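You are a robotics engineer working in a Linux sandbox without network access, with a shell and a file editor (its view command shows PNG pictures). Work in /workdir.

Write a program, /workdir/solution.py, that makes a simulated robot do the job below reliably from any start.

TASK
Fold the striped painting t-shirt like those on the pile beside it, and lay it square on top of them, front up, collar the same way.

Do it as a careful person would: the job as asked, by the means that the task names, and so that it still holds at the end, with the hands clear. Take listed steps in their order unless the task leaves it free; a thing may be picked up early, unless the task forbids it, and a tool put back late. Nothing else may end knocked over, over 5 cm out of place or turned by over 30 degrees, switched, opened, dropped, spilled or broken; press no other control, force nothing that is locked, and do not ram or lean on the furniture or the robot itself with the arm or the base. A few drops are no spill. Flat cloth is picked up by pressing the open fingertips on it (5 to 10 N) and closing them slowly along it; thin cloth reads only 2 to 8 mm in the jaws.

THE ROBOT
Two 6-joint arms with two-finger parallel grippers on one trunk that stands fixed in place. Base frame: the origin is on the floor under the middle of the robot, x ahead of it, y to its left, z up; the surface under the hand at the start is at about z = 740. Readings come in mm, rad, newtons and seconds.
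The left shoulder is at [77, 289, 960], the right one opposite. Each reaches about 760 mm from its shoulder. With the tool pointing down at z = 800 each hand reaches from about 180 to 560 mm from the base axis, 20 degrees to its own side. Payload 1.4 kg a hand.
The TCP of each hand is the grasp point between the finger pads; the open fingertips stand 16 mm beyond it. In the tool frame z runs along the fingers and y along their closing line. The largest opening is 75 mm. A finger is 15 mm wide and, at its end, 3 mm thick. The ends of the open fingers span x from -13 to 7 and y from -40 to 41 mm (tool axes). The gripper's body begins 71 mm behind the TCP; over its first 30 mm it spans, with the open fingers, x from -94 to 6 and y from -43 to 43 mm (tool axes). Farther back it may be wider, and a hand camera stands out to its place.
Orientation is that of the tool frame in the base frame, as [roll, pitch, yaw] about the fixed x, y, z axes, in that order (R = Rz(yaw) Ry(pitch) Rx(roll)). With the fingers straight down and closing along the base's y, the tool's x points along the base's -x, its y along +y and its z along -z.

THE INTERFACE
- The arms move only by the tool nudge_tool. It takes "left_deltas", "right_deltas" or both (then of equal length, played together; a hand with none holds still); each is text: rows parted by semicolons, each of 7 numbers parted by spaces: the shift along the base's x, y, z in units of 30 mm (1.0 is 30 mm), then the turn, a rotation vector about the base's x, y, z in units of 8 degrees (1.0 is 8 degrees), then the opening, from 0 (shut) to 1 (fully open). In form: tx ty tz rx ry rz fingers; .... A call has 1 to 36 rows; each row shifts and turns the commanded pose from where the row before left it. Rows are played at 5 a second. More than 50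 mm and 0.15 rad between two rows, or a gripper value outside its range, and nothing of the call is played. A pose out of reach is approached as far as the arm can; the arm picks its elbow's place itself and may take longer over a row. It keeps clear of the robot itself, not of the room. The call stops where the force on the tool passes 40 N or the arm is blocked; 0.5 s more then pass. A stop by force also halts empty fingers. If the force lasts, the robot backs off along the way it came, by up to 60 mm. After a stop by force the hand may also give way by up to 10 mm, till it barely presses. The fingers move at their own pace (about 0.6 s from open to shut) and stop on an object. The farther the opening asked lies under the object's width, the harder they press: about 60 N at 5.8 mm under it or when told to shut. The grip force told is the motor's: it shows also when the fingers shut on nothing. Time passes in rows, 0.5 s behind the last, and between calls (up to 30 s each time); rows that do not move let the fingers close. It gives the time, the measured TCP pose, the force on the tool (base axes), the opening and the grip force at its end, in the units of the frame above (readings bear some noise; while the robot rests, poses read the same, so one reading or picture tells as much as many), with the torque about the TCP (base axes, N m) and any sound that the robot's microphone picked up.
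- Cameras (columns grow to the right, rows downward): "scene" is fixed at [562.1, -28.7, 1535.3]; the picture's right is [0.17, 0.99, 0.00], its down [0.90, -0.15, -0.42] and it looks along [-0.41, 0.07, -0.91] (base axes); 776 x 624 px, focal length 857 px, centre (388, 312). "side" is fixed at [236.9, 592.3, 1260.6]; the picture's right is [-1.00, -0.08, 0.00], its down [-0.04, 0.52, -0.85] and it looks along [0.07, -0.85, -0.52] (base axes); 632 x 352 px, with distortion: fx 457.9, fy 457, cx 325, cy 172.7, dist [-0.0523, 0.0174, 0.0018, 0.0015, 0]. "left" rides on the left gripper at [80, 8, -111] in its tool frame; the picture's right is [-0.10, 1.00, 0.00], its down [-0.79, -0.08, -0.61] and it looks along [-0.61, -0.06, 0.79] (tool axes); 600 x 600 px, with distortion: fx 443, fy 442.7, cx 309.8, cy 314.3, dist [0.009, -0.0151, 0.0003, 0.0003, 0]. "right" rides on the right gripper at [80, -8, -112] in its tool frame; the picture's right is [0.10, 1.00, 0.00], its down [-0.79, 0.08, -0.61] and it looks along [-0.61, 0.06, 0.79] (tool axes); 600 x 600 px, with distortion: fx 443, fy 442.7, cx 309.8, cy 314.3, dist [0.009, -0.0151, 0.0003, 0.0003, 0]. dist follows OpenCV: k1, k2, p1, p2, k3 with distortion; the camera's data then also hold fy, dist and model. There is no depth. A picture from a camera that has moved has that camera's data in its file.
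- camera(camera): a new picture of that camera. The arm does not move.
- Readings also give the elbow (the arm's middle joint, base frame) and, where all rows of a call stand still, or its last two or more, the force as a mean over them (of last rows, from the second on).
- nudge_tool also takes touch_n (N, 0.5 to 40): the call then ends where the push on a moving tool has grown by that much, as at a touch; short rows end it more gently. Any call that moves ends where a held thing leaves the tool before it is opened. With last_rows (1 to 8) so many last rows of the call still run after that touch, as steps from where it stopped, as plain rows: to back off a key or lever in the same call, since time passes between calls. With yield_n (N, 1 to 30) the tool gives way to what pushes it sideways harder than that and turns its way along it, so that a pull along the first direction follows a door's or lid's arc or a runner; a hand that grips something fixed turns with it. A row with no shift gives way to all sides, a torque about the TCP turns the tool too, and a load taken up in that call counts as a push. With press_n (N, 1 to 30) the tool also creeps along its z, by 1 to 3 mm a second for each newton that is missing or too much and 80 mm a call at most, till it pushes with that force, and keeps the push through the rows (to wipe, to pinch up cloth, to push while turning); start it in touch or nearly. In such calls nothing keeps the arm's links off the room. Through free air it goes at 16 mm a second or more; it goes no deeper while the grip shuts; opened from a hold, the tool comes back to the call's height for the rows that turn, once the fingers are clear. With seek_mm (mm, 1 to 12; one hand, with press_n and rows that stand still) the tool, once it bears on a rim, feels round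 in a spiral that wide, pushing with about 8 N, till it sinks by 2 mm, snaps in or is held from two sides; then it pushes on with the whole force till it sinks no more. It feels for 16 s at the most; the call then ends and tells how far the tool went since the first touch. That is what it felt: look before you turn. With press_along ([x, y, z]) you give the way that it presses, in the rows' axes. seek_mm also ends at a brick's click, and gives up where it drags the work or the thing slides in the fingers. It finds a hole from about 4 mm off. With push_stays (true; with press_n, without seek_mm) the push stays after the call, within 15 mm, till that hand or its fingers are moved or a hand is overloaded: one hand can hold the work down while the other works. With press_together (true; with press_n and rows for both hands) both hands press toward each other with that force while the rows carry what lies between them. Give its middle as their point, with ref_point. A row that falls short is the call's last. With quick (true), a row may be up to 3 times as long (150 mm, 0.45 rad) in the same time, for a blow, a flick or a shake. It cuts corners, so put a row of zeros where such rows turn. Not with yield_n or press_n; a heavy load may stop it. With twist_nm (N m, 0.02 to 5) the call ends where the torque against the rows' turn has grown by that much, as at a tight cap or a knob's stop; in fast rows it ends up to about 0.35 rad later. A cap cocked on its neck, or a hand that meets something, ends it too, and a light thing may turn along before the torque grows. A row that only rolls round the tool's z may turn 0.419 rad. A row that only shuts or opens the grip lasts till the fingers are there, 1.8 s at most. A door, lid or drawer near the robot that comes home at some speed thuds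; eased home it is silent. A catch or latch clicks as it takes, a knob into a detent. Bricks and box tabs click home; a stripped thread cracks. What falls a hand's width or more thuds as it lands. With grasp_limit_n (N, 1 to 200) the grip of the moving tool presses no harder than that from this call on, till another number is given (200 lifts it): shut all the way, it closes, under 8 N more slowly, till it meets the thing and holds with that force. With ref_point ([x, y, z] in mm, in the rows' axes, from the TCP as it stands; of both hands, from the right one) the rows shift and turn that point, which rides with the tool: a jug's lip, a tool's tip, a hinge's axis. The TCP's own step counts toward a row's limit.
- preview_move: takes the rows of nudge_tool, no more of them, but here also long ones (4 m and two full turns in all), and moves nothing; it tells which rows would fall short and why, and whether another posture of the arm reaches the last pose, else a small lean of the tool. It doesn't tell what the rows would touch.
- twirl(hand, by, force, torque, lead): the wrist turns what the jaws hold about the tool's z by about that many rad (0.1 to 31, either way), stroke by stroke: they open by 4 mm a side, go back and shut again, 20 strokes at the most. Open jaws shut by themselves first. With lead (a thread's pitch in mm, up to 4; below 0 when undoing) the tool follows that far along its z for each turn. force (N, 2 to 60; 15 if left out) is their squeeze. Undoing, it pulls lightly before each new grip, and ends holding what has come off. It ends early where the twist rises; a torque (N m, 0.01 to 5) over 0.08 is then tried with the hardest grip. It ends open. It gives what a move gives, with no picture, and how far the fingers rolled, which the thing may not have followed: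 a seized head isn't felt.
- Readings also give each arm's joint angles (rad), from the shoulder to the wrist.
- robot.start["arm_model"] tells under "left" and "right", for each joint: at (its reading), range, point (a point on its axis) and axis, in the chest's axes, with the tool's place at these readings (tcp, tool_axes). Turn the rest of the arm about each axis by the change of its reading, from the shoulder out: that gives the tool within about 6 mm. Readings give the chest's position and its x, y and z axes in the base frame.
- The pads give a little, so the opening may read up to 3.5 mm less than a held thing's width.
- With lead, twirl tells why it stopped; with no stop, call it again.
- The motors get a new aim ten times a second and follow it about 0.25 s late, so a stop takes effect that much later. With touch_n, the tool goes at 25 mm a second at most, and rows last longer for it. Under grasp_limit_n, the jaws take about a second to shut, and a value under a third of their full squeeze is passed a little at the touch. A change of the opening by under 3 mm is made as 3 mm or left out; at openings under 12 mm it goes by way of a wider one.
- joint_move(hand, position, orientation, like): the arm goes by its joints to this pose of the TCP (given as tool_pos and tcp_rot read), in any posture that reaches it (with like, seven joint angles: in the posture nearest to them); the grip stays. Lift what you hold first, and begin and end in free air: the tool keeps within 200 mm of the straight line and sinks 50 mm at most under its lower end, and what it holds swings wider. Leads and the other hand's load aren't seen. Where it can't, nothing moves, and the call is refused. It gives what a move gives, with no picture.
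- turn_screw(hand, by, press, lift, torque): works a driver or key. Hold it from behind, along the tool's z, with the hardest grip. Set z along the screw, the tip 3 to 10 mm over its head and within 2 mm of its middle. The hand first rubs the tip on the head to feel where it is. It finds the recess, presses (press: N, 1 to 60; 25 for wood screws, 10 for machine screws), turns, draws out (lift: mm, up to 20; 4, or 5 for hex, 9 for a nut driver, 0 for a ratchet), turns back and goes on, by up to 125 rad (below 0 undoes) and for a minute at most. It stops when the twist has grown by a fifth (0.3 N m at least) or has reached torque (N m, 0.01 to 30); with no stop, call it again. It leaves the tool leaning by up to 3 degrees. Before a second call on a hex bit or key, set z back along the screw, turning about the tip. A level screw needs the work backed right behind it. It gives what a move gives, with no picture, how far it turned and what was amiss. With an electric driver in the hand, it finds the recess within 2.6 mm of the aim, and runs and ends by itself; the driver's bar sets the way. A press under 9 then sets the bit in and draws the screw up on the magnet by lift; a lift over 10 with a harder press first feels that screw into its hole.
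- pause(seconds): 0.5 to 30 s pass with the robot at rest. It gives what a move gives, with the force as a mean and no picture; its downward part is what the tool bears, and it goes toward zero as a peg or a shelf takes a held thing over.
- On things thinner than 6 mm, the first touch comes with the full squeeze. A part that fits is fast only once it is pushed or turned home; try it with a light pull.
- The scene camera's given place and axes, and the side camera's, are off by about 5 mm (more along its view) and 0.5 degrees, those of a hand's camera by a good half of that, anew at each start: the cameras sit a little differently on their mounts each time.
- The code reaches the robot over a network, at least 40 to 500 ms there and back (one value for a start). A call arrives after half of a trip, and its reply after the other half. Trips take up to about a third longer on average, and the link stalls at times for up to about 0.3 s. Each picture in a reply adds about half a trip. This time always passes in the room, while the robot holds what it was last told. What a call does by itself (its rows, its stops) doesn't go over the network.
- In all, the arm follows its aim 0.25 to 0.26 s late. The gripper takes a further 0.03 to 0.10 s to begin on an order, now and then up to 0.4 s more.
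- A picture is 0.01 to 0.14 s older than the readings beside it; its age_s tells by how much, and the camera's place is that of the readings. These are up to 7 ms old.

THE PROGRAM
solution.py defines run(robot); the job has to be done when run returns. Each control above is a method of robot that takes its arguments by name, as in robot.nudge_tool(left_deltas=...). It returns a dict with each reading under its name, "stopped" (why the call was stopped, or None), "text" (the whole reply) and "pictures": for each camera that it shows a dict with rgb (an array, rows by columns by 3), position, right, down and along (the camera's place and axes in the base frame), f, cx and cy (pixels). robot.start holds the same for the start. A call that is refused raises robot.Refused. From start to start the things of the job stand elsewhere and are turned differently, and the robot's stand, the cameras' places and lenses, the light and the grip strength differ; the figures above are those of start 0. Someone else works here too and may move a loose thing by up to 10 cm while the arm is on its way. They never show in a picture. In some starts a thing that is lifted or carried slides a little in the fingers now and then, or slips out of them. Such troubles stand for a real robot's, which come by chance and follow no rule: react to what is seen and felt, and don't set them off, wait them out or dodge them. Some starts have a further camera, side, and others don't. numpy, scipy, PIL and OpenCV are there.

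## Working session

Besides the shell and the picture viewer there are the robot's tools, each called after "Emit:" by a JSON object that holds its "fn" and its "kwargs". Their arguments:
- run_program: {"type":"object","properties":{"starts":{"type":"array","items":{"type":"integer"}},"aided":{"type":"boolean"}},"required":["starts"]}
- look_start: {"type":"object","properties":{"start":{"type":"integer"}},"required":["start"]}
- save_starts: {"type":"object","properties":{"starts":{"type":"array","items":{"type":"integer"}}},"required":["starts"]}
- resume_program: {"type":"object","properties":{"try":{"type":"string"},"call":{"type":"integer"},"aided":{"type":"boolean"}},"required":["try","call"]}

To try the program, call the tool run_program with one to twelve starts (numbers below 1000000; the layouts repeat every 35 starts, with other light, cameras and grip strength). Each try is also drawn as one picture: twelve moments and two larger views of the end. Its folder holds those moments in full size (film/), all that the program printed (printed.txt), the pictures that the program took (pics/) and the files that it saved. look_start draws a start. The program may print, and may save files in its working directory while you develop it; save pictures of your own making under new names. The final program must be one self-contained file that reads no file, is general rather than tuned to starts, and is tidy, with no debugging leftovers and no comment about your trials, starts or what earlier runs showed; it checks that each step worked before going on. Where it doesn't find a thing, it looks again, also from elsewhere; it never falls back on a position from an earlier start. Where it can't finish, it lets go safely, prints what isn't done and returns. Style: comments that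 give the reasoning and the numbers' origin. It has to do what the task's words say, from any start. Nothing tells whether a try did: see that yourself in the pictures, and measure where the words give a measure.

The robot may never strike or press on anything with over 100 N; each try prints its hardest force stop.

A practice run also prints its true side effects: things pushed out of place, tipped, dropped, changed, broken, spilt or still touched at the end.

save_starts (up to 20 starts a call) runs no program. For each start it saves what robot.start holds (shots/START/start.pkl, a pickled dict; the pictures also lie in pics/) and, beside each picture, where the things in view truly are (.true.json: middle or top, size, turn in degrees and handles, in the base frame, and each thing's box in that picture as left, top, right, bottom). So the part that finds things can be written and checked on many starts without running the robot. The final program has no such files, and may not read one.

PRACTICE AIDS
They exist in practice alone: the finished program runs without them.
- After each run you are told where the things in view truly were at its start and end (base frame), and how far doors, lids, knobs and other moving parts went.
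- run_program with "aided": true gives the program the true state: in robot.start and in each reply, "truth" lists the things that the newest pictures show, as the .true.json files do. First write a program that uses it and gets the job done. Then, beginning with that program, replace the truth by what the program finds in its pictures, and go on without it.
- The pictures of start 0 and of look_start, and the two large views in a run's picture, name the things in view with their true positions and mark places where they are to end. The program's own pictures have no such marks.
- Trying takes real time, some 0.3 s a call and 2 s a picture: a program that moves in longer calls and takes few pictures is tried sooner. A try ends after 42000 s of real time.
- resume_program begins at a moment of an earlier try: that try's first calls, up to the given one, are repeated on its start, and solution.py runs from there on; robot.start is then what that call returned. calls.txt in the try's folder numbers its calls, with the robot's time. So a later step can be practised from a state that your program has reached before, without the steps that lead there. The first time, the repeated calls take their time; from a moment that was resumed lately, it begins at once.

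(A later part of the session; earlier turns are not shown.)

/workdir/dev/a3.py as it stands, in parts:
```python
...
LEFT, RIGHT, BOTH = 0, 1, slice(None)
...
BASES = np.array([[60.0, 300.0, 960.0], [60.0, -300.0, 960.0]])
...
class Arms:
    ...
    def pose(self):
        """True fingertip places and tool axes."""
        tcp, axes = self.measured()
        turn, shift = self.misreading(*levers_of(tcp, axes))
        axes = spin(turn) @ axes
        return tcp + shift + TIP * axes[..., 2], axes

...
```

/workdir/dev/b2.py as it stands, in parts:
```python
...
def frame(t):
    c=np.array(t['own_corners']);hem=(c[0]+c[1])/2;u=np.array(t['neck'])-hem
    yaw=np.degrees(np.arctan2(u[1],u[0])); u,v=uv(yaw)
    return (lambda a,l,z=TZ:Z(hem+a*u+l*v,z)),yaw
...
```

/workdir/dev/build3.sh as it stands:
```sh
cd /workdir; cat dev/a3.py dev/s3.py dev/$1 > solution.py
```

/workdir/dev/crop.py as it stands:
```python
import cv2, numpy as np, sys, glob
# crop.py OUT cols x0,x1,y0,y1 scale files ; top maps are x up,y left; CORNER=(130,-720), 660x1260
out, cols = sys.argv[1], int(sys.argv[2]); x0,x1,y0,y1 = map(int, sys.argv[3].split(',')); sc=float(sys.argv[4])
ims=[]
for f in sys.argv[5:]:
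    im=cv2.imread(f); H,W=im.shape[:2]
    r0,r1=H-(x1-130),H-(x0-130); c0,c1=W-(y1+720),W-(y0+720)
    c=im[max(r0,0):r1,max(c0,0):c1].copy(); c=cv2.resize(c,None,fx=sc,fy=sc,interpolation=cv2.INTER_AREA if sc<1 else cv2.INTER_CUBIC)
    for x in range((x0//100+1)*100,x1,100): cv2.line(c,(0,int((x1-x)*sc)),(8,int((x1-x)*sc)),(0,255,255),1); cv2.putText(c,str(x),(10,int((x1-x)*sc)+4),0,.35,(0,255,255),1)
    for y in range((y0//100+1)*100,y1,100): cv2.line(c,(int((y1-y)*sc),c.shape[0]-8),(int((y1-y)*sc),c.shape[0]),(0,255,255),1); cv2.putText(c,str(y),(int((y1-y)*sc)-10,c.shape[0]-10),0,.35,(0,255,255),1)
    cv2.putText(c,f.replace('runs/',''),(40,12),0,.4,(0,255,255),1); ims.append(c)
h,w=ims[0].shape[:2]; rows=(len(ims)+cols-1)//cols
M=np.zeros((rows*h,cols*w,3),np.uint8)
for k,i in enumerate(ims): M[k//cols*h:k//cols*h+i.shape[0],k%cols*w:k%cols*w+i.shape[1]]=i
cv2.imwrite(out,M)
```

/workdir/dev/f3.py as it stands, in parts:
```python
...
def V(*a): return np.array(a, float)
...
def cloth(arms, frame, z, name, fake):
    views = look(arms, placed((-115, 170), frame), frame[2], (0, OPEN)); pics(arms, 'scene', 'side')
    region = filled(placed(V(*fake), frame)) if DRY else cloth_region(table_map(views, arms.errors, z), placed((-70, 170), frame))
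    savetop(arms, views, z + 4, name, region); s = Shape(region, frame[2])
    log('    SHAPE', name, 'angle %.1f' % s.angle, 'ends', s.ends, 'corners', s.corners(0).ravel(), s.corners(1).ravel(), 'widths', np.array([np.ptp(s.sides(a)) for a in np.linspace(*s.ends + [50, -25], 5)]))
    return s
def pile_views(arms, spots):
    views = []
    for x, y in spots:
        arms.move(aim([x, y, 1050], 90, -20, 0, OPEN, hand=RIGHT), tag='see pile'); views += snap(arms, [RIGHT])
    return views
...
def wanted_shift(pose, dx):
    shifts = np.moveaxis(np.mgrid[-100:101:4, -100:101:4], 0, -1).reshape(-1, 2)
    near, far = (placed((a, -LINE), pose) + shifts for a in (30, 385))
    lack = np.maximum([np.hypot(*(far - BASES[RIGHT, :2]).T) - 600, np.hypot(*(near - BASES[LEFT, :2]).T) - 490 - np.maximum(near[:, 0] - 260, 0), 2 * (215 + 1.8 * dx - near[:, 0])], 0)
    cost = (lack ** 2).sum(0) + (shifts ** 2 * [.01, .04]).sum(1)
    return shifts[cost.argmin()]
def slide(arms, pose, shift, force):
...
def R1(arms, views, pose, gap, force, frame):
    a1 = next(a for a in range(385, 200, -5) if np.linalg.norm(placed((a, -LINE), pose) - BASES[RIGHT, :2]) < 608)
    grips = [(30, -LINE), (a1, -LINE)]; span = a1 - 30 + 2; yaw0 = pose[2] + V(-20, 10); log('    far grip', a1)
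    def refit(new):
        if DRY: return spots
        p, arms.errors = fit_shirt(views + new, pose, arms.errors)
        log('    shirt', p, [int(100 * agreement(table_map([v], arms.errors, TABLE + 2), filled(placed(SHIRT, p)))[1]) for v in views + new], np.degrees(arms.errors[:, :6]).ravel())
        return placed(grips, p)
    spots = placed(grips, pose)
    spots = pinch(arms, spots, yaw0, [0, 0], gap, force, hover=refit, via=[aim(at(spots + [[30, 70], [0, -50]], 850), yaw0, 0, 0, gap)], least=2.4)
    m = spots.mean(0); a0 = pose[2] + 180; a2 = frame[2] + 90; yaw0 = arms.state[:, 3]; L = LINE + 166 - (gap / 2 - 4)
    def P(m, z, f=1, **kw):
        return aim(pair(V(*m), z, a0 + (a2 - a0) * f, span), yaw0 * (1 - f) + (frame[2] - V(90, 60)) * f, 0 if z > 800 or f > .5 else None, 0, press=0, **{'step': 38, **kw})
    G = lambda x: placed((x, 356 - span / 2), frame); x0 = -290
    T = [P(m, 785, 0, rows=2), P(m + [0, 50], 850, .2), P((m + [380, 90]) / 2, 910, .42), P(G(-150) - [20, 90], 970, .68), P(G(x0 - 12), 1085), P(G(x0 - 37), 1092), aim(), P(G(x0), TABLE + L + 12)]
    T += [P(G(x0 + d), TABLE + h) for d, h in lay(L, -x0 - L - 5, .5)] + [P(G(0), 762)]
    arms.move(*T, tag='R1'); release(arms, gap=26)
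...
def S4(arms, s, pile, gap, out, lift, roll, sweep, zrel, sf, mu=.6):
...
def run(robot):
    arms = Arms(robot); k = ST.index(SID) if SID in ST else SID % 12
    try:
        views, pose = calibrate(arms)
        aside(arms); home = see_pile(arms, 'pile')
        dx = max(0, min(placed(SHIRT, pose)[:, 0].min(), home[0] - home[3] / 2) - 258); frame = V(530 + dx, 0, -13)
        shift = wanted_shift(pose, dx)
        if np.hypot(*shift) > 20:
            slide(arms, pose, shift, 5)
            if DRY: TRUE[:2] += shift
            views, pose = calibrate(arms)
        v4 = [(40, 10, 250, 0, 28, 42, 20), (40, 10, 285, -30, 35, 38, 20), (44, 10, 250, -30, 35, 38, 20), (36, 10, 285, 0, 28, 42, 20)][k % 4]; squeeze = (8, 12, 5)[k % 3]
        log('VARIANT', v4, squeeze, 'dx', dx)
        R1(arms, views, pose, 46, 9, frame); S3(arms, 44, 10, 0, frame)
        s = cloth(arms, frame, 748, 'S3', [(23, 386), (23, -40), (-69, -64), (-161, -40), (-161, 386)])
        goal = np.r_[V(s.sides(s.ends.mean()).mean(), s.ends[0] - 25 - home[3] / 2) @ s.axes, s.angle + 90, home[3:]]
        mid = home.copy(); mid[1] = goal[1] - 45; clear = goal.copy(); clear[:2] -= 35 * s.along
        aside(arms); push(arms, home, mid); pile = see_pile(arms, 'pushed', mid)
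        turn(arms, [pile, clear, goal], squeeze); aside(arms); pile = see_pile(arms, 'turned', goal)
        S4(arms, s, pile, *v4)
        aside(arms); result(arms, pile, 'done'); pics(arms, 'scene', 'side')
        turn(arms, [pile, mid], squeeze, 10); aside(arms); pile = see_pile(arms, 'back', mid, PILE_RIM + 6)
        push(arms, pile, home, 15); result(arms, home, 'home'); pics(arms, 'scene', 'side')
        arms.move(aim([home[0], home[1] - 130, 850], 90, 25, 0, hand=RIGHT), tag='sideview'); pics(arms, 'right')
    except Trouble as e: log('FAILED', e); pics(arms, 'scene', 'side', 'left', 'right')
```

```bash
cd /workdir && python3 - <<'EOF'
s=open('dev/f3.py').read()
old=s[s.index("    lack = np.maximum([np.hypot"):s.index("    return shifts[cost")]
new='''    lack = np.maximum([np.hypot(*(far - BASES[RIGHT, :2]).T) - 570, -160 - near[:, 1], 5 * (218 + 1.8 * dx - near[:, 0])], 0)
    cost = (lack ** 2).sum(0) + (shifts ** 2 * [.02, .4]).sum(1)
'''
s=s.replace(old,new).replace("if np.hypot(*shift) > 20:","if np.hypot(*shift) > 28:")
s=s.replace("yaw0 * (1 - f) + (frame[2] - V(90, 60)) * f,","yaw0 * (1 - f) + (V(-80, -45) if z > 900 else V(-100, -73)) * f if z > 880 or f > .9 else yaw0 * (1 - f) + V(-80, -45) * f,")
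s=s.replace("yaw0 = pose[2] + V(-20, 10)","yaw0 = pose[2] + V(-12, 10)")
open('dev/f3.py','w').write(s)
EOF
bash dev/build3.sh f3.py; python3 dev/dry3.py $(seq -s, 0 34) '!!|FAILED|SLIDE|far grip|off yaw' 2>/dev/null | awk '/off yaw/{n++; if(n>1) next} /time/{n=0; printf "\n%s ",$1; next} /!! look|!! see/{next} {gsub(/ +/," "); sub(/ end .*/,""); printf "%s",$0}' | cut -c1-260
```

```text
0  SLIDE [-40 -4] [256.8 141.1 257.6 -90.6] far grip 385 pinch [217.6 -78.5 569.8 -34.3] [ -3.7 -22. -0. 17.5 24.8 0. ] off yaw [1.2 0.3]
1  far grip 385 pinch [ 211.7 -110. 566.7 -103.8] [ -5.3 -24.4 -0.4 11.2 18.4 0. ] off yaw [5.7 0.2]
2  far grip 385 pinch [ 213.8 -51.8 563. -115.4] [-22.6 -21.4 -0. -0.3 15.5 0. ] off yaw [-0.3 0.1]!! R1 slack/stand/table/gap [-3. 41. 68. 22.] rows [22, 1, 0, 1] of 42
3  SLIDE [-40 12] [ 271.1 34. 291.7 -195. ] far grip 385 pinch [ 252.3 -166.9 605.8 -135. ] [ 16.6 -10.5 -1.5 15.5 27.3 0. ] off yaw [23.5 0.3]
4  SLIDE [-68 -28] [284.3 197.7 286. -34. ] far grip 385 pinch [217.9 -45.9 570. -0.5] [ -4.8 -21. -0. 17.6 27.8 0. ] off yaw [-0.1 0.3]
5  SLIDE [-88 -4] [ 306.5 98.7 313.3 -148.9] far grip 385 pinch [ 220.8 -137.5 546.7 3.4] [ 11.9 -22.3 -0. 33.3 27.3 -0. ] off yaw [ 0.5 -0. ]
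6  far grip 385 pinch [241.8 -33.1 596.7 -28.6] [-11.4 -12.7 -0. 11.2 29.9 0. ] off yaw [-0.1 0.4]
7  SLIDE [-52 -24] [270.5 179.9 269.4 -55.1] far grip 385 pinch [216.2 -63. 564. 8. ] [ 0.3 -22.1 -0. 22.5 27.2 0.1] off yaw [0.8 0.9]
8  SLIDE [-40 -8] [258.1 172.6 257.8 -57.5] far grip 385 pinch [219.3 -49.4 574.1 -37.6] [-10.2 -20.4 -0. 12.2 24. 0. ] off yaw [-0.2 0.2]
9  SLIDE [-48 -48] [328.1 214.6 320.9 -15.3] far grip 370 pinch [275.4 -47.4 615.2 -57.9] [-13.8 -1.3 -0. 8.8 31.3 0. ] off yaw [-0. 0.6]
10  SLIDE [-56 0] [ 313.6 123.9 298.3 -105.6] far grip 385 pinch [ 245.3 -89.8 599.5 -113.4] [-14.6 -12. -0.1 6.7 25.2 0.1] off yaw [1.2 0.5]
11  SLIDE [-52 -12] [269.5 184.3 268.4 -46.1] far grip 385 pinch [217.6 -42. 572.2 -25.2] [ -9.4 -20.8 -0. 13. 25.7 0. ] off yaw [-0.1 0.3]
12  SLIDE [-32 -12] [272.7 236.7 251. 7.6] far grip 385 pinch [218.8 11.8 571.6 -27.8] [-18.5 -18.4 -0. 5.2 25.8 0.1] off yaw [-0.1 1.6]
13  SLIDE [-72 -4] [ 288.8 92.7 300.8 -140.4] far grip 385 pinch [ 227.2 -128.4 573.4 -49.6] [ 2.6 -19.8 -0.1 23. 27.3 0. ] off yaw [1.7 0.2]
14  SLIDE [-48 -4] [303.8 219.6 267.5 -7.5] far grip 385 pinch [224. 4. 574.6 -52. ] [-21.3 -16.7 -0. 1.4 23.5 0. ] off yaw [-0.2 0.4]
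15  SLIDE [-80 0] [ 297.2 66. 317.3 -173. ] far grip 385 pinch [ 233.4 -157.4 564.2 -28.5] [ 14.3 -17.9 -0.3 31.2 29.5 -0. ] off yaw [ 5.1 -0. ]
16  far grip 385 pinch [ 225.6 -54.1 575.6 -113.3] [-21.9 -17.4 -0. 0.6 17.9 0. ] off yaw [-0.3 0.2]!! R1 slack/stand/table/gap [ 0. 41. 75. 24.] rows [23, 0, 0, 0] of 42
17  SLIDE [-52 -36] [268.7 192.8 272.1 -44.9] far grip 385 pinch [217.8 -65. 560. 29.5] [ 7.9 -21.7 -0.2 28. 29.5 0.2] off yaw [4.5 2.5]
18  far grip 385 pinch [ 270. -96.3 604.9 -214.1] [-31.4 0. 0. -9.2 18.6 0. ] off yaw [0. 0.2]
19  far grip 385 pinch [ 267.5 -83.6 614.9 -156.6] [-24. -2.4 -0. -1.6 23.1 0. ] off yaw [-0.1 0.2]
20  SLIDE [-72 -8] [ 289.6 111.7 295. -125.9] far grip 385 pinch [ 220.5 -118. 561.9 -20.7] [ 4.7 -22. -0. 26.1 26.8 0. ] off yaw [0.8 0.1]
21  far grip 385 pinch [214.6 -43. 569.2 -26.2] [ -9.4 -21.8 -0. 13.1 24.5 0. ] off yaw [-0.1 0.3]
22  far grip 385 pinch [208. -38.4 561.4 -71.9] [-17.6 -23.4 -0. 4.8 18.5 0. ] off yaw [-0.2 0.2]!! R1 slack/stand/table/gap [-1. 36. 65. 28.] rows [23, 1, 0, 0] of 42
23  far grip 385 pinch [203.7 -65. 558.5 -53.6] [ -9.7 -26.1 -0. 12.1 19.8 0. ] off yaw [0.5 0.3]
24  SLIDE [-72 0] [ 288.4 91.1 297.3 -145.5] far grip 385 pinch [ 222.9 -129.6 564.4 -32.7] [ 4.5 -21.4 -0. 25.9 26.9 0. ] off yaw [0.7 0.1]
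25  far grip 385 pinch [227. 60. 575.2 -9.4] [-23.4 -14.2 -0. 0.9 29.7 0.1] off yaw [-0.2 2.2]
26  far grip 385 pinch [200.3 -14. 555.2 -20.1] [-13.1 -25.6 -0. 9.3 22.5 0. ] off yaw [-0.1 0.3]
27  far grip 385 pinch [261.1 -88.3 616.1 -86.3] [-10.3 -7. -0.1 11. 30.8 0.1] off yaw [1.3 0.7]
28  far grip 385 pinch [222. -90. 576.9 -84.7] [-10.1 -20.4 -0.1 11.2 22.7 0. ] off yaw [1.1 0.3]
29  SLIDE [-72 -8] [ 288.3 123.3 291.2 -113.4] far grip 385 pinch [ 217.2 -105.4 561. -17.1] [ 3.3 -22.9 -0. 24.6 26.1 0. ] off yaw [0.9 0.2]
30  far grip 385 pinch [ 238.7 -134.3 593.5 -120.8] [ 2.6 -15.6 -0.7 12.5 24.1 0. ] off yaw [12.5 0.3]
31  far grip 385 pinch [214.8 3.6 569.8 4.8] [-11.9 -20.3 -0. 10.8 28.4 0. ] off yaw [-0.1 0.6]
32  far grip 385 pinch [ 219.5 -150.7 569.1 -212. ] [ 8.5 -22.4 -1.4 0.1 10.5 0. ] off yaw [30.4 0. ]!! R1 slack/stand/table/gap [-2. 39. 68. 36.] rows [24, 0, 0, 1] of 44
33  SLIDE [-36 0] [296.9 146.3 274.9 -82.7] far grip 385 pinch [ 242.4 -66.9 595.8 -100.9] [-17.2 -12.5 -0. 4.9 23.1 0. ] off yaw [0.3 0.3]
34  SLIDE [-56 -16] [271.8 161.3 273.3 -72.9] far grip 385 pinch [216.2 -72.8 564.4 -3.8] [ 0.4 -22.4 -0. 21.6 26.3 0. ] off yaw [1.2 0.4]
```

```bash
cd /workdir && sed -i 's/0 if z > 800 or f > .5 else None, 0, press=0, \*\*{.step.: 38/0 if z > 800 or f > .5 else None, 16 if z > 1000 else 0, press=0, **{"step": 38/' dev/f3.py && grep -n '"step": 38' dev/f3.py | cut -c1-80; bash dev/build3.sh f3.py; python3 dev/dry3.py 1,2,7,8,5,22,18,17,3,9,25,4 '!!|FAILED' 2>/dev/null | cut -c1-200
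```

```text
106:        return aim(pair(V(*m), z, a0 + (a2 - a0) * f, span), yaw0 * (1 - f) 
1 time 176 cpu 5.0
!! look slack/stand/table/gap [  0. 246. 166. 183.] rows [12, 9, 0, 0] of 20 end [ 502.  391. 1000. -101.   -2.    7.  410.   -8. 1000.   80.   12.  -10.]
2 time 177 cpu 4.7
7 time 190 cpu 5.0
8 time 189 cpu 4.6
5 time 192 cpu 5.2
22 time 175 cpu 4.9
18 time 181 cpu 5.1
17 time 189 cpu 5.4
3 time 192 cpu 5.3
9 time 192 cpu 5.4
!! see pile slack/stand/table/gap [  2. 238. 204. 261.] rows [15, 0, 0, 22] of 23 end [ 360.  240. 1000.  -46.    1.    2.  450. -236. 1050.   92.  -10.  -15.]
25 time 176 cpu 5.2
4 time 188 cpu 5.6
```

```bash
cd /workdir && sed -i 's/placed((-115, 170), frame), frame\[2\]/placed((-135, 175), frame), frame[2]/; s/arms.move(aim(\[x, y, 1050\], 90, -20/arms.move(aim([min(x, 400), y, 1045], 90, -20/' dev/f3.py && bash dev/build3.sh f3.py; python3 dev/dry3.py 1,9,2,7 '!!|FAILED' 2>/dev/null | cut -c1-200
```

```text
1 time 175 cpu 5.1
!! look slack/stand/table/gap [  1. 226. 166. 181.] rows [15, 14, 0, 15] of 20 end [ 484.  401. 1000. -104.   -5.    4.  392.    1. 1000.   75.   11.  -10.]
9 time 192 cpu 5.6
2 time 176 cpu 5.1
!! look slack/stand/table/gap [  1. 226. 165. 179.] rows [15, 14, 0, 15] of 20 end [ 484.  401. 1000. -104.   -5.    4.  392.    1. 1000.   74.   12.   -9.]
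7 time 188 cpu 5.4
```

Emit:
{"fn": "run_program", "kwargs": {"starts": [1,2,7,8,5,22,18,17,3,9,25,4], "aided": true}}

```text
start 1: the program ran to its end; ended at 33 s after 24 calls; force stops 0; side effects: painting tee is still touched; picture: runs/014_start1/film.png
truly, at the start (base frame, mm): striped t-shirt middle [411.0, -8.0, 742.0], its own corners (two of the hem, then the upper outer ends) [[177.0, 155.0, 742.0], [183.0, -178.0, 742.0], [530.0, -258.0, 743.0], [521.0, 247.0, 743.0]], the middle of its top edge [614.0, -4.0, 742.0], 100% lying open; folded striped t-shirt middle [330.0, -425.0, 771.0], turned -89.0 degrees; folded striped t-shirt middle [340.0, -421.0, 750.0], turned -91.0 degrees
truly, at the end (base frame, mm): striped t-shirt middle [412.0, -21.0, 743.0], its own corners (two of the hem, then the upper outer ends) [[178.0, 133.0, 742.0], [184.0, -162.0, 745.0], [539.0, -239.0, 742.0], [521.0, 223.0, 742.0]], the middle of its top edge [613.0, -27.0, 742.0], 94% lying open; folded striped t-shirt middle [340.0, -421.0, 750.0], turned -91.0 degrees; folded striped t-shirt middle [330.0, -425.0, 771.0], turned -89.0 degrees

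start 2: the program ran to its end; ended at 174 s after 131 calls; force stops 0; side effects: none; picture: runs/014_start2/film.png
truly, at the start (base frame, mm): striped t-shirt middle [430.0, 9.0, 742.0], its own corners (two of the hem, then the upper outer ends) [[232.0, 215.0, 742.0], [172.0, -113.0, 742.0], [497.0, -260.0, 743.0], [588.0, 237.0, 743.0]], the middle of its top edge [630.0, -27.0, 742.0], 100% lying open; folded striped t-shirt middle [330.0, -475.0, 771.0], turned -89.0 degrees; folded striped t-shirt middle [340.0, -471.0, 750.0], turned -91.0 degrees
truly, at the end (base frame, mm): striped t-shirt middle [360.0, -457.0, 792.0], its own corners (two of the hem, then the upper outer ends) [[492.0, -462.0, 785.0], [478.0, -520.0, 781.0], [330.0, -432.0, 801.0], [304.0, -409.0, 802.0]], the middle of its top edge [456.0, -452.0, 797.0], 30% lying open; folded striped t-shirt middle [357.0, -453.0, 771.0], turned -93.0 degrees; folded striped t-shirt middle [346.0, -451.0, 750.0], turned -92.0 degrees

start 7: the program ran to its end; ended at 24 s after 22 calls; force stops 0; side effects: painting tee is still touched; picture: runs/014_start7/film.png
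truly, at the start (base frame, mm): striped t-shirt middle [446.0, 98.0, 742.0], its own corners (two of the hem, then the upper outer ends) [[186.0, 215.0, 742.0], [252.0, -111.0, 742.0], [609.0, -126.0, 743.0], [508.0, 368.0, 743.0]], the middle of its top edge [645.0, 139.0, 742.0], 100% lying open; folded striped t-shirt middle [330.0, -375.0, 771.0], turned -89.0 degrees; folded striped t-shirt middle [340.0, -371.0, 750.0], turned -91.0 degrees
truly, at the end (base frame, mm): striped t-shirt middle [378.0, 59.0, 742.0], its own corners (two of the hem, then the upper outer ends) [[133.0, 173.0, 742.0], [174.0, -132.0, 742.0], [519.0, -176.0, 743.0], [464.0, 323.0, 743.0]], the middle of its top edge [577.0, 82.0, 742.0], 100% lying open; folded striped t-shirt middle [340.0, -371.0, 750.0], turned -91.0 degrees; folded striped t-shirt middle [330.0, -375.0, 771.0], turned -89.0 degrees

start 8: the program ran to its end; ended at 30 s after 22 calls; force stops 0; side effects: painting tee is still touched; picture: runs/014_start8/film.png
truly, at the start (base frame, mm): striped t-shirt middle [457.0, 64.0, 742.0], its own corners (two of the hem, then the upper outer ends) [[220.0, 223.0, 742.0], [232.0, -110.0, 742.0], [581.0, -184.0, 743.0], [563.0, 320.0, 743.0]], the middle of its top edge [660.0, 71.0, 742.0], 100% lying open; folded striped t-shirt middle [330.0, -425.0, 771.0], turned -89.0 degrees; folded striped t-shirt middle [340.0, -421.0, 750.0], turned -91.0 degrees
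truly, at the end (base frame, mm): striped t-shirt middle [413.0, 32.0, 743.0], its own corners (two of the hem, then the upper outer ends) [[189.0, 205.0, 742.0], [176.0, -94.0, 745.0], [514.0, -225.0, 742.0], [538.0, 278.0, 743.0]], the middle of its top edge [613.0, 22.0, 742.0], 100% lying open; folded striped t-shirt middle [340.0, -421.0, 750.0], turned -91.0 degrees; folded striped t-shirt middle [330.0, -425.0, 771.0], turned -89.0 degrees

start 5: the program ran to its end; ended at 181 s after 149 calls; force stops 0; side effects: tee pile was pushed out of place; picture: runs/014_start5/film.png
truly, at the start (base frame, mm): striped t-shirt middle [455.0, 38.0, 742.0], its own corners (two of the hem, then the upper outer ends) [[176.0, 98.0, 742.0], [308.0, -207.0, 742.0], [660.0, -149.0, 743.0], [460.0, 315.0, 743.0]], the middle of its top edge [641.0, 118.0, 742.0], 100% lying open; folded striped t-shirt middle [330.0, -425.0, 771.0], turned -89.0 degrees; folded striped t-shirt middle [340.0, -421.0, 750.0], turned -91.0 degrees
truly, at the end (base frame, mm): striped t-shirt middle [354.0, -399.0, 793.0], its own corners (two of the hem, then the upper outer ends) [[453.0, -349.0, 768.0], [451.0, -406.0, 772.0], [371.0, -362.0, 810.0], [341.0, -317.0, 785.0]], the middle of its top edge [453.0, -379.0, 776.0], 26% lying open; folded striped t-shirt middle [321.0, -401.0, 771.0], turned -83.0 degrees; folded striped t-shirt middle [284.0, -403.0, 750.0], turned -97.0 degrees

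start 22: the program ran to its end; ended at 132 s after 94 calls; force stops 0; side effects: tee pile was pushed out of place; painting tee is still touched; picture: runs/014_start22/film.png
truly, at the start (base frame, mm): striped t-shirt middle [418.0, 41.0, 742.0], its own corners (two of the hem, then the upper outer ends) [[203.0, 229.0, 742.0], [172.0, -103.0, 742.0], [509.0, -221.0, 743.0], [556.0, 282.0, 743.0]], the middle of its top edge [620.0, 22.0, 742.0], 100% lying open; folded striped t-shirt middle [330.0, -425.0, 771.0], turned -89.0 degrees; folded striped t-shirt middle [340.0, -421.0, 750.0], turned -91.0 degrees
truly, at the end (base frame, mm): striped t-shirt middle [487.0, 162.0, 746.0], its own corners (two of the hem, then the upper outer ends) [[479.0, 406.0, 751.0], [549.0, 362.0, 747.0], [412.0, 42.0, 748.0], [517.0, 79.0, 762.0]], the middle of its top edge [431.0, -31.0, 742.0], 54% lying open; folded striped t-shirt middle [364.0, -224.0, 750.0], turned -48.0 degrees; folded striped t-shirt middle [366.0, -228.0, 771.0], turned -43.0 degrees

start 18: the program ran to its end; ended at 206 s after 127 calls; force stops 0; side effects: none; picture: runs/014_start18/film.png
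truly, at the start (base frame, mm): striped t-shirt middle [493.0, -70.0, 742.0], its own corners (two of the hem, then the upper outer ends) [[330.0, 164.0, 742.0], [219.0, -150.0, 742.0], [517.0, -346.0, 743.0], [685.0, 130.0, 743.0]], the middle of its top edge [684.0, -137.0, 742.0], 100% lying open; folded striped t-shirt middle [380.0, -525.0, 771.0], turned -89.0 degrees; folded striped t-shirt middle [390.0, -521.0, 750.0], turned -91.0 degrees
truly, at the end (base frame, mm): striped t-shirt middle [394.0, -501.0, 795.0], its own corners (two of the hem, then the upper outer ends) [[499.0, -470.0, 791.0], [482.0, -525.0, 788.0], [427.0, -464.0, 809.0], [383.0, -447.0, 794.0]], the middle of its top edge [506.0, -511.0, 784.0], 28% lying open; folded striped t-shirt middle [386.0, -500.0, 771.0], turned -90.0 degrees; folded striped t-shirt middle [380.0, -500.0, 750.0], turned -91.0 degrees

start 17: the program ran to its end; ended at 28 s after 22 calls; force stops 0; side effects: painting tee is still touched; picture: runs/014_start17/film.png
truly, at the start (base frame, mm): striped t-shirt middle [438.0, 120.0, 742.0], its own corners (two of the hem, then the upper outer ends) [[170.0, 219.0, 742.0], [259.0, -102.0, 742.0], [616.0, -93.0, 743.0], [481.0, 394.0, 743.0]], the middle of its top edge [633.0, 174.0, 742.0], 100% lying open; folded striped t-shirt middle [330.0, -325.0, 771.0], turned -89.0 degrees; folded striped t-shirt middle [340.0, -321.0, 750.0], turned -91.0 degrees
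truly, at the end (base frame, mm): striped t-shirt middle [378.0, 75.0, 743.0], its own corners (two of the hem, then the upper outer ends) [[122.0, 158.0, 744.0], [185.0, -116.0, 750.0], [539.0, -146.0, 743.0], [434.0, 346.0, 742.0]], the middle of its top edge [572.0, 118.0, 742.0], 100% lying open; folded striped t-shirt middle [340.0, -321.0, 750.0], turned -91.0 degrees; folded striped t-shirt middle [330.0, -325.0, 771.0], turned -89.0 degrees

start 3: the program ran to its end; ended at 181 s after 144 calls; force stops 0; side effects: none; picture: runs/014_start3/film.png
truly, at the start (base frame, mm): striped t-shirt middle [484.0, -62.0, 742.0], its own corners (two of the hem, then the upper outer ends) [[239.0, 83.0, 742.0], [268.0, -249.0, 742.0], [621.0, -304.0, 743.0], [576.0, 199.0, 743.0]], the middle of its top edge [686.0, -44.0, 742.0], 100% lying open
truly, at the end (base frame, mm): striped t-shirt middle [402.0, -451.0, 793.0], its own corners (two of the hem, then the upper outer ends) [[492.0, -394.0, 791.0], [489.0, -474.0, 787.0], [433.0, -401.0, 798.0], [407.0, -447.0, 786.0]], the middle of its top edge [507.0, -420.0, 767.0], 29% lying open; folded striped t-shirt middle [379.0, -455.0, 771.0], turned -79.0 degrees; folded striped t-shirt middle [357.0, -449.0, 750.0], turned -91.0 degrees

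start 9: the program ran to its end; ended at 170 s after 105 calls; force stops 0; side effects: tee pile was pushed out of place; painting tee is still touched; picture: runs/014_start9/film.png
truly, at the start (base frame, mm): striped t-shirt middle [528.0, 93.0, 742.0], its own corners (two of the hem, then the upper outer ends) [[302.0, 267.0, 742.0], [291.0, -66.0, 742.0], [635.0, -163.0, 743.0], [651.0, 342.0, 743.0]], the middle of its top edge [731.0, 87.0, 742.0], 100% lying open; folded striped t-shirt middle [430.0, -325.0, 771.0], turned -89.0 degrees; folded striped t-shirt middle [440.0, -320.0, 750.0], turned -91.0 degrees
truly, at the end (base frame, mm): striped t-shirt middle [529.0, 168.0, 748.0], its own corners (two of the hem, then the upper outer ends) [[555.0, 387.0, 753.0], [600.0, 370.0, 753.0], [453.0, 67.0, 755.0], [552.0, 74.0, 766.0]], the middle of its top edge [495.0, 6.0, 742.0], 49% lying open; folded striped t-shirt middle [446.0, -173.0, 771.0], turned -16.0 degrees; folded striped t-shirt middle [445.0, -172.0, 750.0], turned -21.0 degrees

start 25: the program ran to its end; ended at 197 s after 128 calls; force stops 0; side effects: none; picture: runs/014_start25/film.png
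truly, at the start (base frame, mm): striped t-shirt middle [444.0, 118.0, 742.0], its own corners (two of the hem, then the upper outer ends) [[250.0, 326.0, 742.0], [184.0, 0.0, 742.0], [507.0, -152.0, 743.0], [606.0, 343.0, 743.0]], the middle of its top edge [643.0, 78.0, 742.0], 100% lying open; folded striped t-shirt middle [330.0, -375.0, 771.0], turned -89.0 degrees; folded striped t-shirt middle [340.0, -371.0, 750.0], turned -91.0 degrees
truly, at the end (base frame, mm): striped t-shirt middle [322.0, -324.0, 793.0], its own corners (two of the hem, then the upper outer ends) [[434.0, -272.0, 790.0], [420.0, -336.0, 787.0], [279.0, -327.0, 788.0], [317.0, -300.0, 792.0]], the middle of its top edge [437.0, -337.0, 789.0], 27% lying open; folded striped t-shirt middle [329.0, -351.0, 771.0], turned -91.0 degrees; folded striped t-shirt middle [326.0, -350.0, 750.0], turned -93.0 degrees

start 4: the program ran to its end; ended at 27 s after 22 calls; force stops 0; side effects: painting tee is still touched; picture: runs/014_start4/film.png
truly, at the start (base frame, mm): striped t-shirt middle [473.0, 106.0, 742.0], its own corners (two of the hem, then the upper outer ends) [[222.0, 242.0, 742.0], [265.0, -89.0, 742.0], [619.0, -130.0, 743.0], [555.0, 371.0, 743.0]], the middle of its top edge [674.0, 132.0, 742.0], 100% lying open; folded striped t-shirt middle [330.0, -375.0, 771.0], turned -89.0 degrees; folded striped t-shirt middle [340.0, -371.0, 750.0], turned -91.0 degrees
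truly, at the end (base frame, mm): striped t-shirt middle [423.0, 80.0, 742.0], its own corners (two of the hem, then the upper outer ends) [[178.0, 220.0, 742.0], [205.0, -90.0, 745.0], [558.0, -159.0, 742.0], [514.0, 341.0, 743.0]], the middle of its top edge [623.0, 97.0, 742.0], 100% lying open; folded striped t-shirt middle [340.0, -371.0, 750.0], turned -91.0 degrees; folded striped t-shirt middle [330.0, -375.0, 771.0], turned -89.0 degrees
```

```bash
cd /workdir; for s in 1 2 7 8 5 22 18 17 3 9 25 4; do echo "== $s"; grep -E "VARIANT|FAILED|SHAPE|RETRY|PREVIEW|RESULT|S4 free|PILE|SLIDE" runs/014_start$s/log.txt | cut -c1-230; done
```

```text
== 1
    PILE pile [ 330.1 -420.     0.4  228.3  185.4] meant None [99.8 99.8]
VARIANT (40, 10, 250, 0, 28, 42, 20) 8 dx 0
FAILED a move was stopped: stopped in row 10 (left hand): the held thing left the tool; the commanded pose is now the measured one
== 2
    PILE pile [ 326.3 -468.4    0.5  227.9  187.2] meant None [99.8 99.9]
VARIANT (40, 10, 285, -30, 35, 38, 20) 12 dx 0
    SHAPE R1 angle -13.5 ends [ 72.2 513.9] corners [272.  129.3 539.6  94.6] [279.7 513.9 539.2 504.5] widths [257.4 344.9 265.3 263.1 254.3]
    SHAPE S3 angle -13.7 ends [ 83.9 515.7] corners [358.2  83.9 530.9 100.6] [352.1 514.7 532.1 510.5] widths [174.6 172.7 173.2 181.  174.2]
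    PILE pushed [ 326.7 -216.8    3.9  224.9  185. ] meant [ 326.3 -204.     0.5  227.9  187.2] [ 89.7 100. ]
    PILE turned [ 403.6 -193.1   73.9  234.5  194. ] meant [ 418.7 -159.    76.3  227.9  187.2] [69.6 98.3]
    RETRY [1]
    S4 free 405 span 137 off 1 reach 213
    RESULT done [-13.9 -24.5] [20.8 14.1]
    PILE back [ 349.3 -206.2   14.1  248.1  201.1] meant [ 326.3 -204.     0.5  227.9  187.2] [83.1 83.9]
    RESULT home [25.4 -9. ] [52.3 41. ]
== 7
    PILE pile [ 332.  -369.3    0.6  229.3  187.8] meant None [98.7 99.9]
    SLIDE [-56 -28] [274.2 182.1 273.9 -52.9]
   PREVIEW 0 left hand would fall short: row 23, 24 (row 23: the arm would meet the robot's body; short by 8.0 mm and 0.087 rad; another posture of the arm reaches the last pose)
   PREVIEW 10 left hand would fall short: row 23, 24, 25, 26, 27, 28, 29 (row 23: the arm would meet the robot's body; short by 12.0 mm and 0.105 rad; another posture of the arm reaches the last pose)
   PREVIEW 22 right hand would fall short: row 27, 28 (row 27: the arm would meet the other arm; short by 10.0 mm and 0.087 rad; another posture of the arm reaches the last pose)
FAILED a move was stopped: out of reach
== 8
    PILE pile [ 332.7 -421.     0.6  227.4  186.6] meant None [ 99.9 100. ]
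    SLIDE [-40  -8] [257.8 174.6 258.  -55.5]
   PREVIEW 0 left hand would fall short: row 21, 22 (row 21: the arm would meet the robot's body; short by 6.0 mm and 0.07 rad; another posture of the arm reaches the last pose)
   PREVIEW 10 left hand would fall short: row 21, 22, 23, 24, 25, 26, 27 (row 21: the arm would meet the robot's body; short by 6.0 mm and 0.07 rad; another posture of the arm reaches the last pose)
   PREVIEW 22 left hand would fall short: row 23, 24, 25 (row 23: the arm would meet the other arm; short by 3.0 mm and 0.052 rad; another posture of the arm reaches the last pose)
FAILED a move was stopped: out of reach
== 5
    PILE pile [ 328.3 -417.5    0.8  228.4  187.3] meant None [99.8 99.9]
    SLIDE [-88  -8] [ 306.2  101.6  313.8 -146. ]
   PREVIEW 0 left hand would fall short: row 25, 26 (row 25: the arm would meet the other arm; short by 10.0 mm and 0.105 rad; another posture of the arm reaches the last pose)
   PREVIEW 10 right hand would fall short: row 25, 26, 27, 28, 29, 30 (row 25: the arm would meet the robot's body; short by 10.0 mm and 0.07 rad; another posture of the arm reaches the last pose)
VARIANT (40, 10, 250, 0, 28, 42, 20) 12 dx 0
   PREVIEW 0 left hand would fall short: row 10 (row 10: the arm would meet the other arm; short by 12.0 mm and 0.052 rad; another posture of the arm reaches the last pose)
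   PREVIEW 10 right hand would fall short: row 10 (row 10: the arm would meet the other arm; short by 12.0 mm and 0.017 rad; no clear posture reaches the last pose from here; it does with the tool turned by [0.489, -0.07, 0.192] r
   PREVIEW 0 right hand would fall short: row 4, 5 (row 4: the arm would meet the other arm; short by 14.0 mm and 0.035 rad; no clear posture reaches the last pose from here; it does with the tool turned by [0.262, -0.017, 0.052] 
   PREVIEW 10 right hand would fall short: row 5 (row 5: the arm would meet the other arm; short by 3.0 mm and 0.0 rad; no clear posture reaches the last pose from here; it does with the tool turned by [0.262, -0.017, 0.052] rad a
   PREVIEW 0 left hand would fall short: row 3, 4 (row 3: the arm would meet the other arm; short by 30.0 mm and 0.157 rad; another posture of the arm reaches the last pose)
    SHAPE R1 angle -12.8 ends [ 68.9 501.8] corners [261.5 129.  545.7  93.7] [302.4 500.4 547.2 490. ] widths [269.7 347.9 252.7 245.7 234.3]
    SHAPE S3 angle -13.1 ends [ 72.6 503.9] corners [359.   79.5 538.4  94. ] [358.2 503.5 539.7 494.7] widths [178.5 178.9 178.9 179.9 172.2]
    PILE pushed [ 319.9 -223.3    4.4  229.9  189. ] meant [ 328.3 -210.1    0.8  228.4  187.3] [ 89.5 100. ]
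    PILE turned [ 407.7 -198.3   73.7  229.8  187.9] meant [ 416.5 -165.1   76.9  228.4  187.3] [74.1 89.5]
    S4 free 398 span 144 off 6 reach 246
   PREVIEW 0 left hand would fall short: row 24 (row 24: the arm would meet the other arm; short by 15.0 mm and 0.035 rad; no clear posture reaches the last pose from here)
   PREVIEW 10 left hand would fall short: row 25 (row 25: the arm would meet the other arm; short by 11.0 mm and 0.035 rad; no clear posture reaches the last pose from here)
    RESULT done [-41.3 -10.8] [31. 32.]
    PILE back [ 365.7 -204.6    6.6  229.7  205.6] meant [ 328.3 -210.1    0.8  228.4  187.3] [73.9 87.6]
    RESULT home [-44.5  15.5] [23.3 30.8]
== 22
    PILE pile [ 326.8 -417.6   -0.5  226.4  184.4] meant None [99.9 99.9]
VARIANT (40, 10, 285, -30, 35, 38, 20) 5 dx 0
    SHAPE R1 angle -12.4 ends [ 62.6 506. ] corners [271.6 120.9 541.   82.3] [289.4 505.7 539.9 492.3] widths [257.3 344.3 250.6 254.  246.9]
    SHAPE S3 angle -13.1 ends [ 66.3 510.6] corners [352.6  73.7 530.7  90.8] [337.9 508.7 530.1 499.8] widths [178.5 173.9 173.4 186.7 194.3]
    PILE pushed [ 332.8 -229.     2.4  223.9  183.8] meant [ 326.8 -214.6   -0.5  226.4  184.4] [ 89.5 100. ]
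    PILE turned [ 364.7 -224.4   45.8  223.7  185.5] meant [ 410.6 -169.6   76.9  226.4  184.4] [ 57.4 100. ]
    RETRY [0]
    RETRY [0]
    RETRY [0]
FAILED pinch missed
== 18
    PILE pile [ 381.  -520.5    1.6  225.4  191.8] meant None [99.4 99. ]
VARIANT (44, 10, 250, -30, 35, 38, 20) 8 dx 0
    SHAPE R1 angle -13.1 ends [ 65.1 500.7] corners [261.7 126.6 543.7  89.7] [287.7 500.7 540.7 494.8] widths [265.2 343.6 257.1 257.1 249.3]
    SHAPE S3 angle -13.4 ends [ 70.1 509.5] corners [361.   71.6 536.9  90.9] [353.7 507.8 534.7 501.8] widths [176.3 172.8 174.6 179.7 179.4]
    PILE pushed [ 384.3 -227.5    4.6  225.7  186.7] meant [ 381.  -214.4    1.6  225.4  191.8] [ 90.3 100. ]
    PILE turned [ 405.8 -205.3   69.5  224.8  196.1] meant [ 419.  -169.4   76.6  225.4  191.8] [70.3 95.5]
    S4 free 407 span 135 off 3 reach 257
   PREVIEW 0 left hand would fall short: row 25, 26 (row 25: the arm would meet the other arm; short by 12.0 mm and 0.035 rad; no clear posture reaches the last pose from here)
   PREVIEW 10 left hand would fall short: row 26 (row 26: the arm would meet the other arm; short by 14.0 mm and 0.035 rad; no clear posture reaches the last pose from here)
    RESULT done [-20.5 -10.1] [28.8  0.2]
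    PILE back [ 401.2 -201.7   14.4  253.8  201.1] meant [ 381.  -214.4    1.6  225.4  191.8] [77.4 98.1]
    RESULT home [11.2 11.8] [35.9 25.8]
== 17
    PILE pile [ 330.9 -320.     0.7  226.6  187. ] meant None [ 89.7 100. ]
    SLIDE [-52 -40] [267.3 192.4 273.2 -45.2]
   PREVIEW 0 left hand would fall short: row 24, 25, 26 (row 24: the arm would meet the robot's body; short by 7.0 mm and 0.07 rad; another posture of the arm reaches the last pose)
   PREVIEW 10 left hand would fall short: row 23, 24, 25, 26, 27, 28, 29 (row 23: the arm would meet the robot's body; short by 4.0 mm and 0.052 rad; another posture of the arm reaches the last pose)
   PREVIEW 22 right hand would fall short: row 28, 29 (row 28: the arm would meet the other arm; short by 10.0 mm and 0.087 rad; another posture of the arm reaches the last pose)
FAILED a move was stopped: out of reach
== 3
    PILE pile [ 384.6 -470.5    1.5  227.4  187.1] meant None [100.   99.9]
    SLIDE [-40   8] [ 274.5   38.7  293.5 -190.5]
   PREVIEW 0 left hand would fall short: row 22, 23, 24 (row 22: the arm would meet the robot's body; short by 9.0 mm and 0.052 rad; another posture of the arm reaches the last pose)
   PREVIEW 10 left hand would fall short: row 23, 24 (row 23: the arm would meet the robot's body; short by 11.0 mm and 0.07 rad; another posture of the arm reaches the last pose)
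VARIANT (40, 10, 250, 0, 28, 42, 20) 5 dx 0
   PREVIEW 0 left hand would fall short: row 7, 8 (row 7: the arm would meet the other arm; short by 16.0 mm and 0.07 rad; another posture of the arm reaches the last pose)
    SHAPE R1 angle -12.2 ends [ 67.5 508.5] corners [266.6 128.7 547.1  83.4] [296.1 508.4 546.3 494.5] widths [263.3 351.9 250.4 252.8 248.5]
    SHAPE S3 angle -12.5 ends [ 68.4 508.9] corners [359.3  77.2 538.5  88.8] [354.6 508.9 538.5 499.2] widths [177.4 179.4 177.5 181.4 183.3]
    PILE pushed [ 379.9 -222.2    4.5  227.2  187.4] meant [ 384.6 -210.2    1.5  227.4  187.1] [ 89.2 100. ]
    PILE turned [ 410.7 -211.9   72.6  225.7  192.9] meant [ 420.9 -165.2   77.5  227.4  187.1] [68.2 92.2]
    S4 free 407 span 143 off 3 reach 257
   PREVIEW 0 left hand would fall short: row 26 (row 26: the arm would meet the other arm; short by 15.0 mm and 0.052 rad; no clear posture reaches the last pose from here)
    RESULT done [-26.2 -15.8] [27.6 21.9]
    PILE back [ 400.7 -206.    14.1  231.5  209.2] meant [ 384.6 -210.2    1.5  227.4  187.1] [85.8 83.8]
    RESULT home [-14.8   7.2] [27.  34.9]
== 9
    PILE pile [ 428.3 -323.1    1.6  225.5  185.6] meant None [ 92.5 100. ]
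    SLIDE [-48 -48] [330.2 214.  322.4 -15.8]
VARIANT (40, 10, 285, -30, 35, 38, 20) 8 dx 34.7432723070512
    SHAPE R1 angle -14.2 ends [102.1 517.2] corners [263.5 163.7 567.1 118.2] [309.8 514.  567.9 514.5] widths [285.7 332.2 254.2 258.1 255.6]
    SHAPE S3 angle -13.4 ends [101.8 513. ] corners [392.4 128.4 567.5 114.7] [386.7 511.8 567.9 509.1] widths [171.3 176.5 174.6 182.1 180.6]
    PILE pushed [ 428.5 -197.5    5.3  224.7  185.2] meant [ 428.3 -191.4    1.6  225.5  185.6] [ 91.5 100. ]
    PILE turned [ 450.2 -175.6   72.8  224.3  187. ] meant [ 459.4 -146.4   76.6  225.5  185.6] [ 77.9 100. ]
    RETRY [0]
    RETRY [0]
    RETRY [0]
FAILED pinch missed
== 25
    PILE pile [ 329.4 -370.6    0.9  228.6  185.9] meant None [ 99.9 100. ]
VARIANT (44, 10, 250, -30, 35, 38, 20) 12 dx 0
    SHAPE R1 angle -12.2 ends [ 65.4 506.4] corners [269.3 125.3 551.1  90.7] [294.  505.7 548.3 497.5] widths [267.4 339.8 259.8 257.6 251.6]
    SHAPE S3 angle -12.2 ends [ 71.1 509.3] corners [372.3  73.  542.5  92.8] [358.6 506.3 539.7 501.5] widths [171.5 169.9 175.  182.2 181.3]
    PILE pushed [ 334.1 -220.8    3.9  226.5  186.3] meant [ 329.4 -207.8    0.9  228.6  185.9] [ 89.7 100. ]
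    PILE turned [ 401.5 -227.3   57.5  232.4  189.1] meant [ 430.5 -162.8   77.8  228.6  185.9] [58.4 89.5]
    RETRY [1]
    S4 free 405 span 129 off 3 reach 255
    RESULT done [ -5.1 -21.1] [15.4 17.8]
    PILE back [ 351.2 -195.1    8.1  241.1  204.9] meant [ 329.4 -207.8    0.9  228.6  185.9] [79.7 97.1]
    RESULT home [ 8.5 24.9] [17.7 48.1]
== 4
    PILE pile [ 327.9 -368.1    0.7  227.7  184.7] meant None [97.9 99.9]
    SLIDE [-68 -28] [283.2 198.4 285.7 -33.3]
   PREVIEW 0 left hand would fall short: row 24, 25, 26, 27, 28, 29, 30, 31 (row 24: the arm would meet the robot's body; short by 5.0 mm and 0.052 rad; another posture of the arm reaches the last pose)
   PREVIEW 10 left hand would fall short: row 24, 25, 26, 27, 28, 29, 30 (row 24: the arm would meet the robot's body; short by 6.0 mm and 0.07 rad; another posture of the arm reaches the last pose)
   PREVIEW 22 left hand would fall short: row 25, 26, 27 (row 25: the arm would meet the other arm; short by 3.0 mm and 0.07 rad; another posture of the arm reaches the last pose)
FAILED a move was stopped: out of reach
```

```bash
cd /workdir && python3 dev/crop.py dev/m1.png 5 230,620,-370,30 1.0 runs/014_start{2,5,18,3,25}/top*_turned.png runs/014_start{2,5,18,3,25}/top*_done.png && python3 dev/crop.py dev/m2.png 4 200,700,-120,480 0.8 runs/014_start{2,5,18,3,25,22,9}/top*_R1.png runs/014_start2/top*_cal.png runs/014_start{2,5,18,3,25,22,9}/top*_S3.png
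```

```text
(no output)
```

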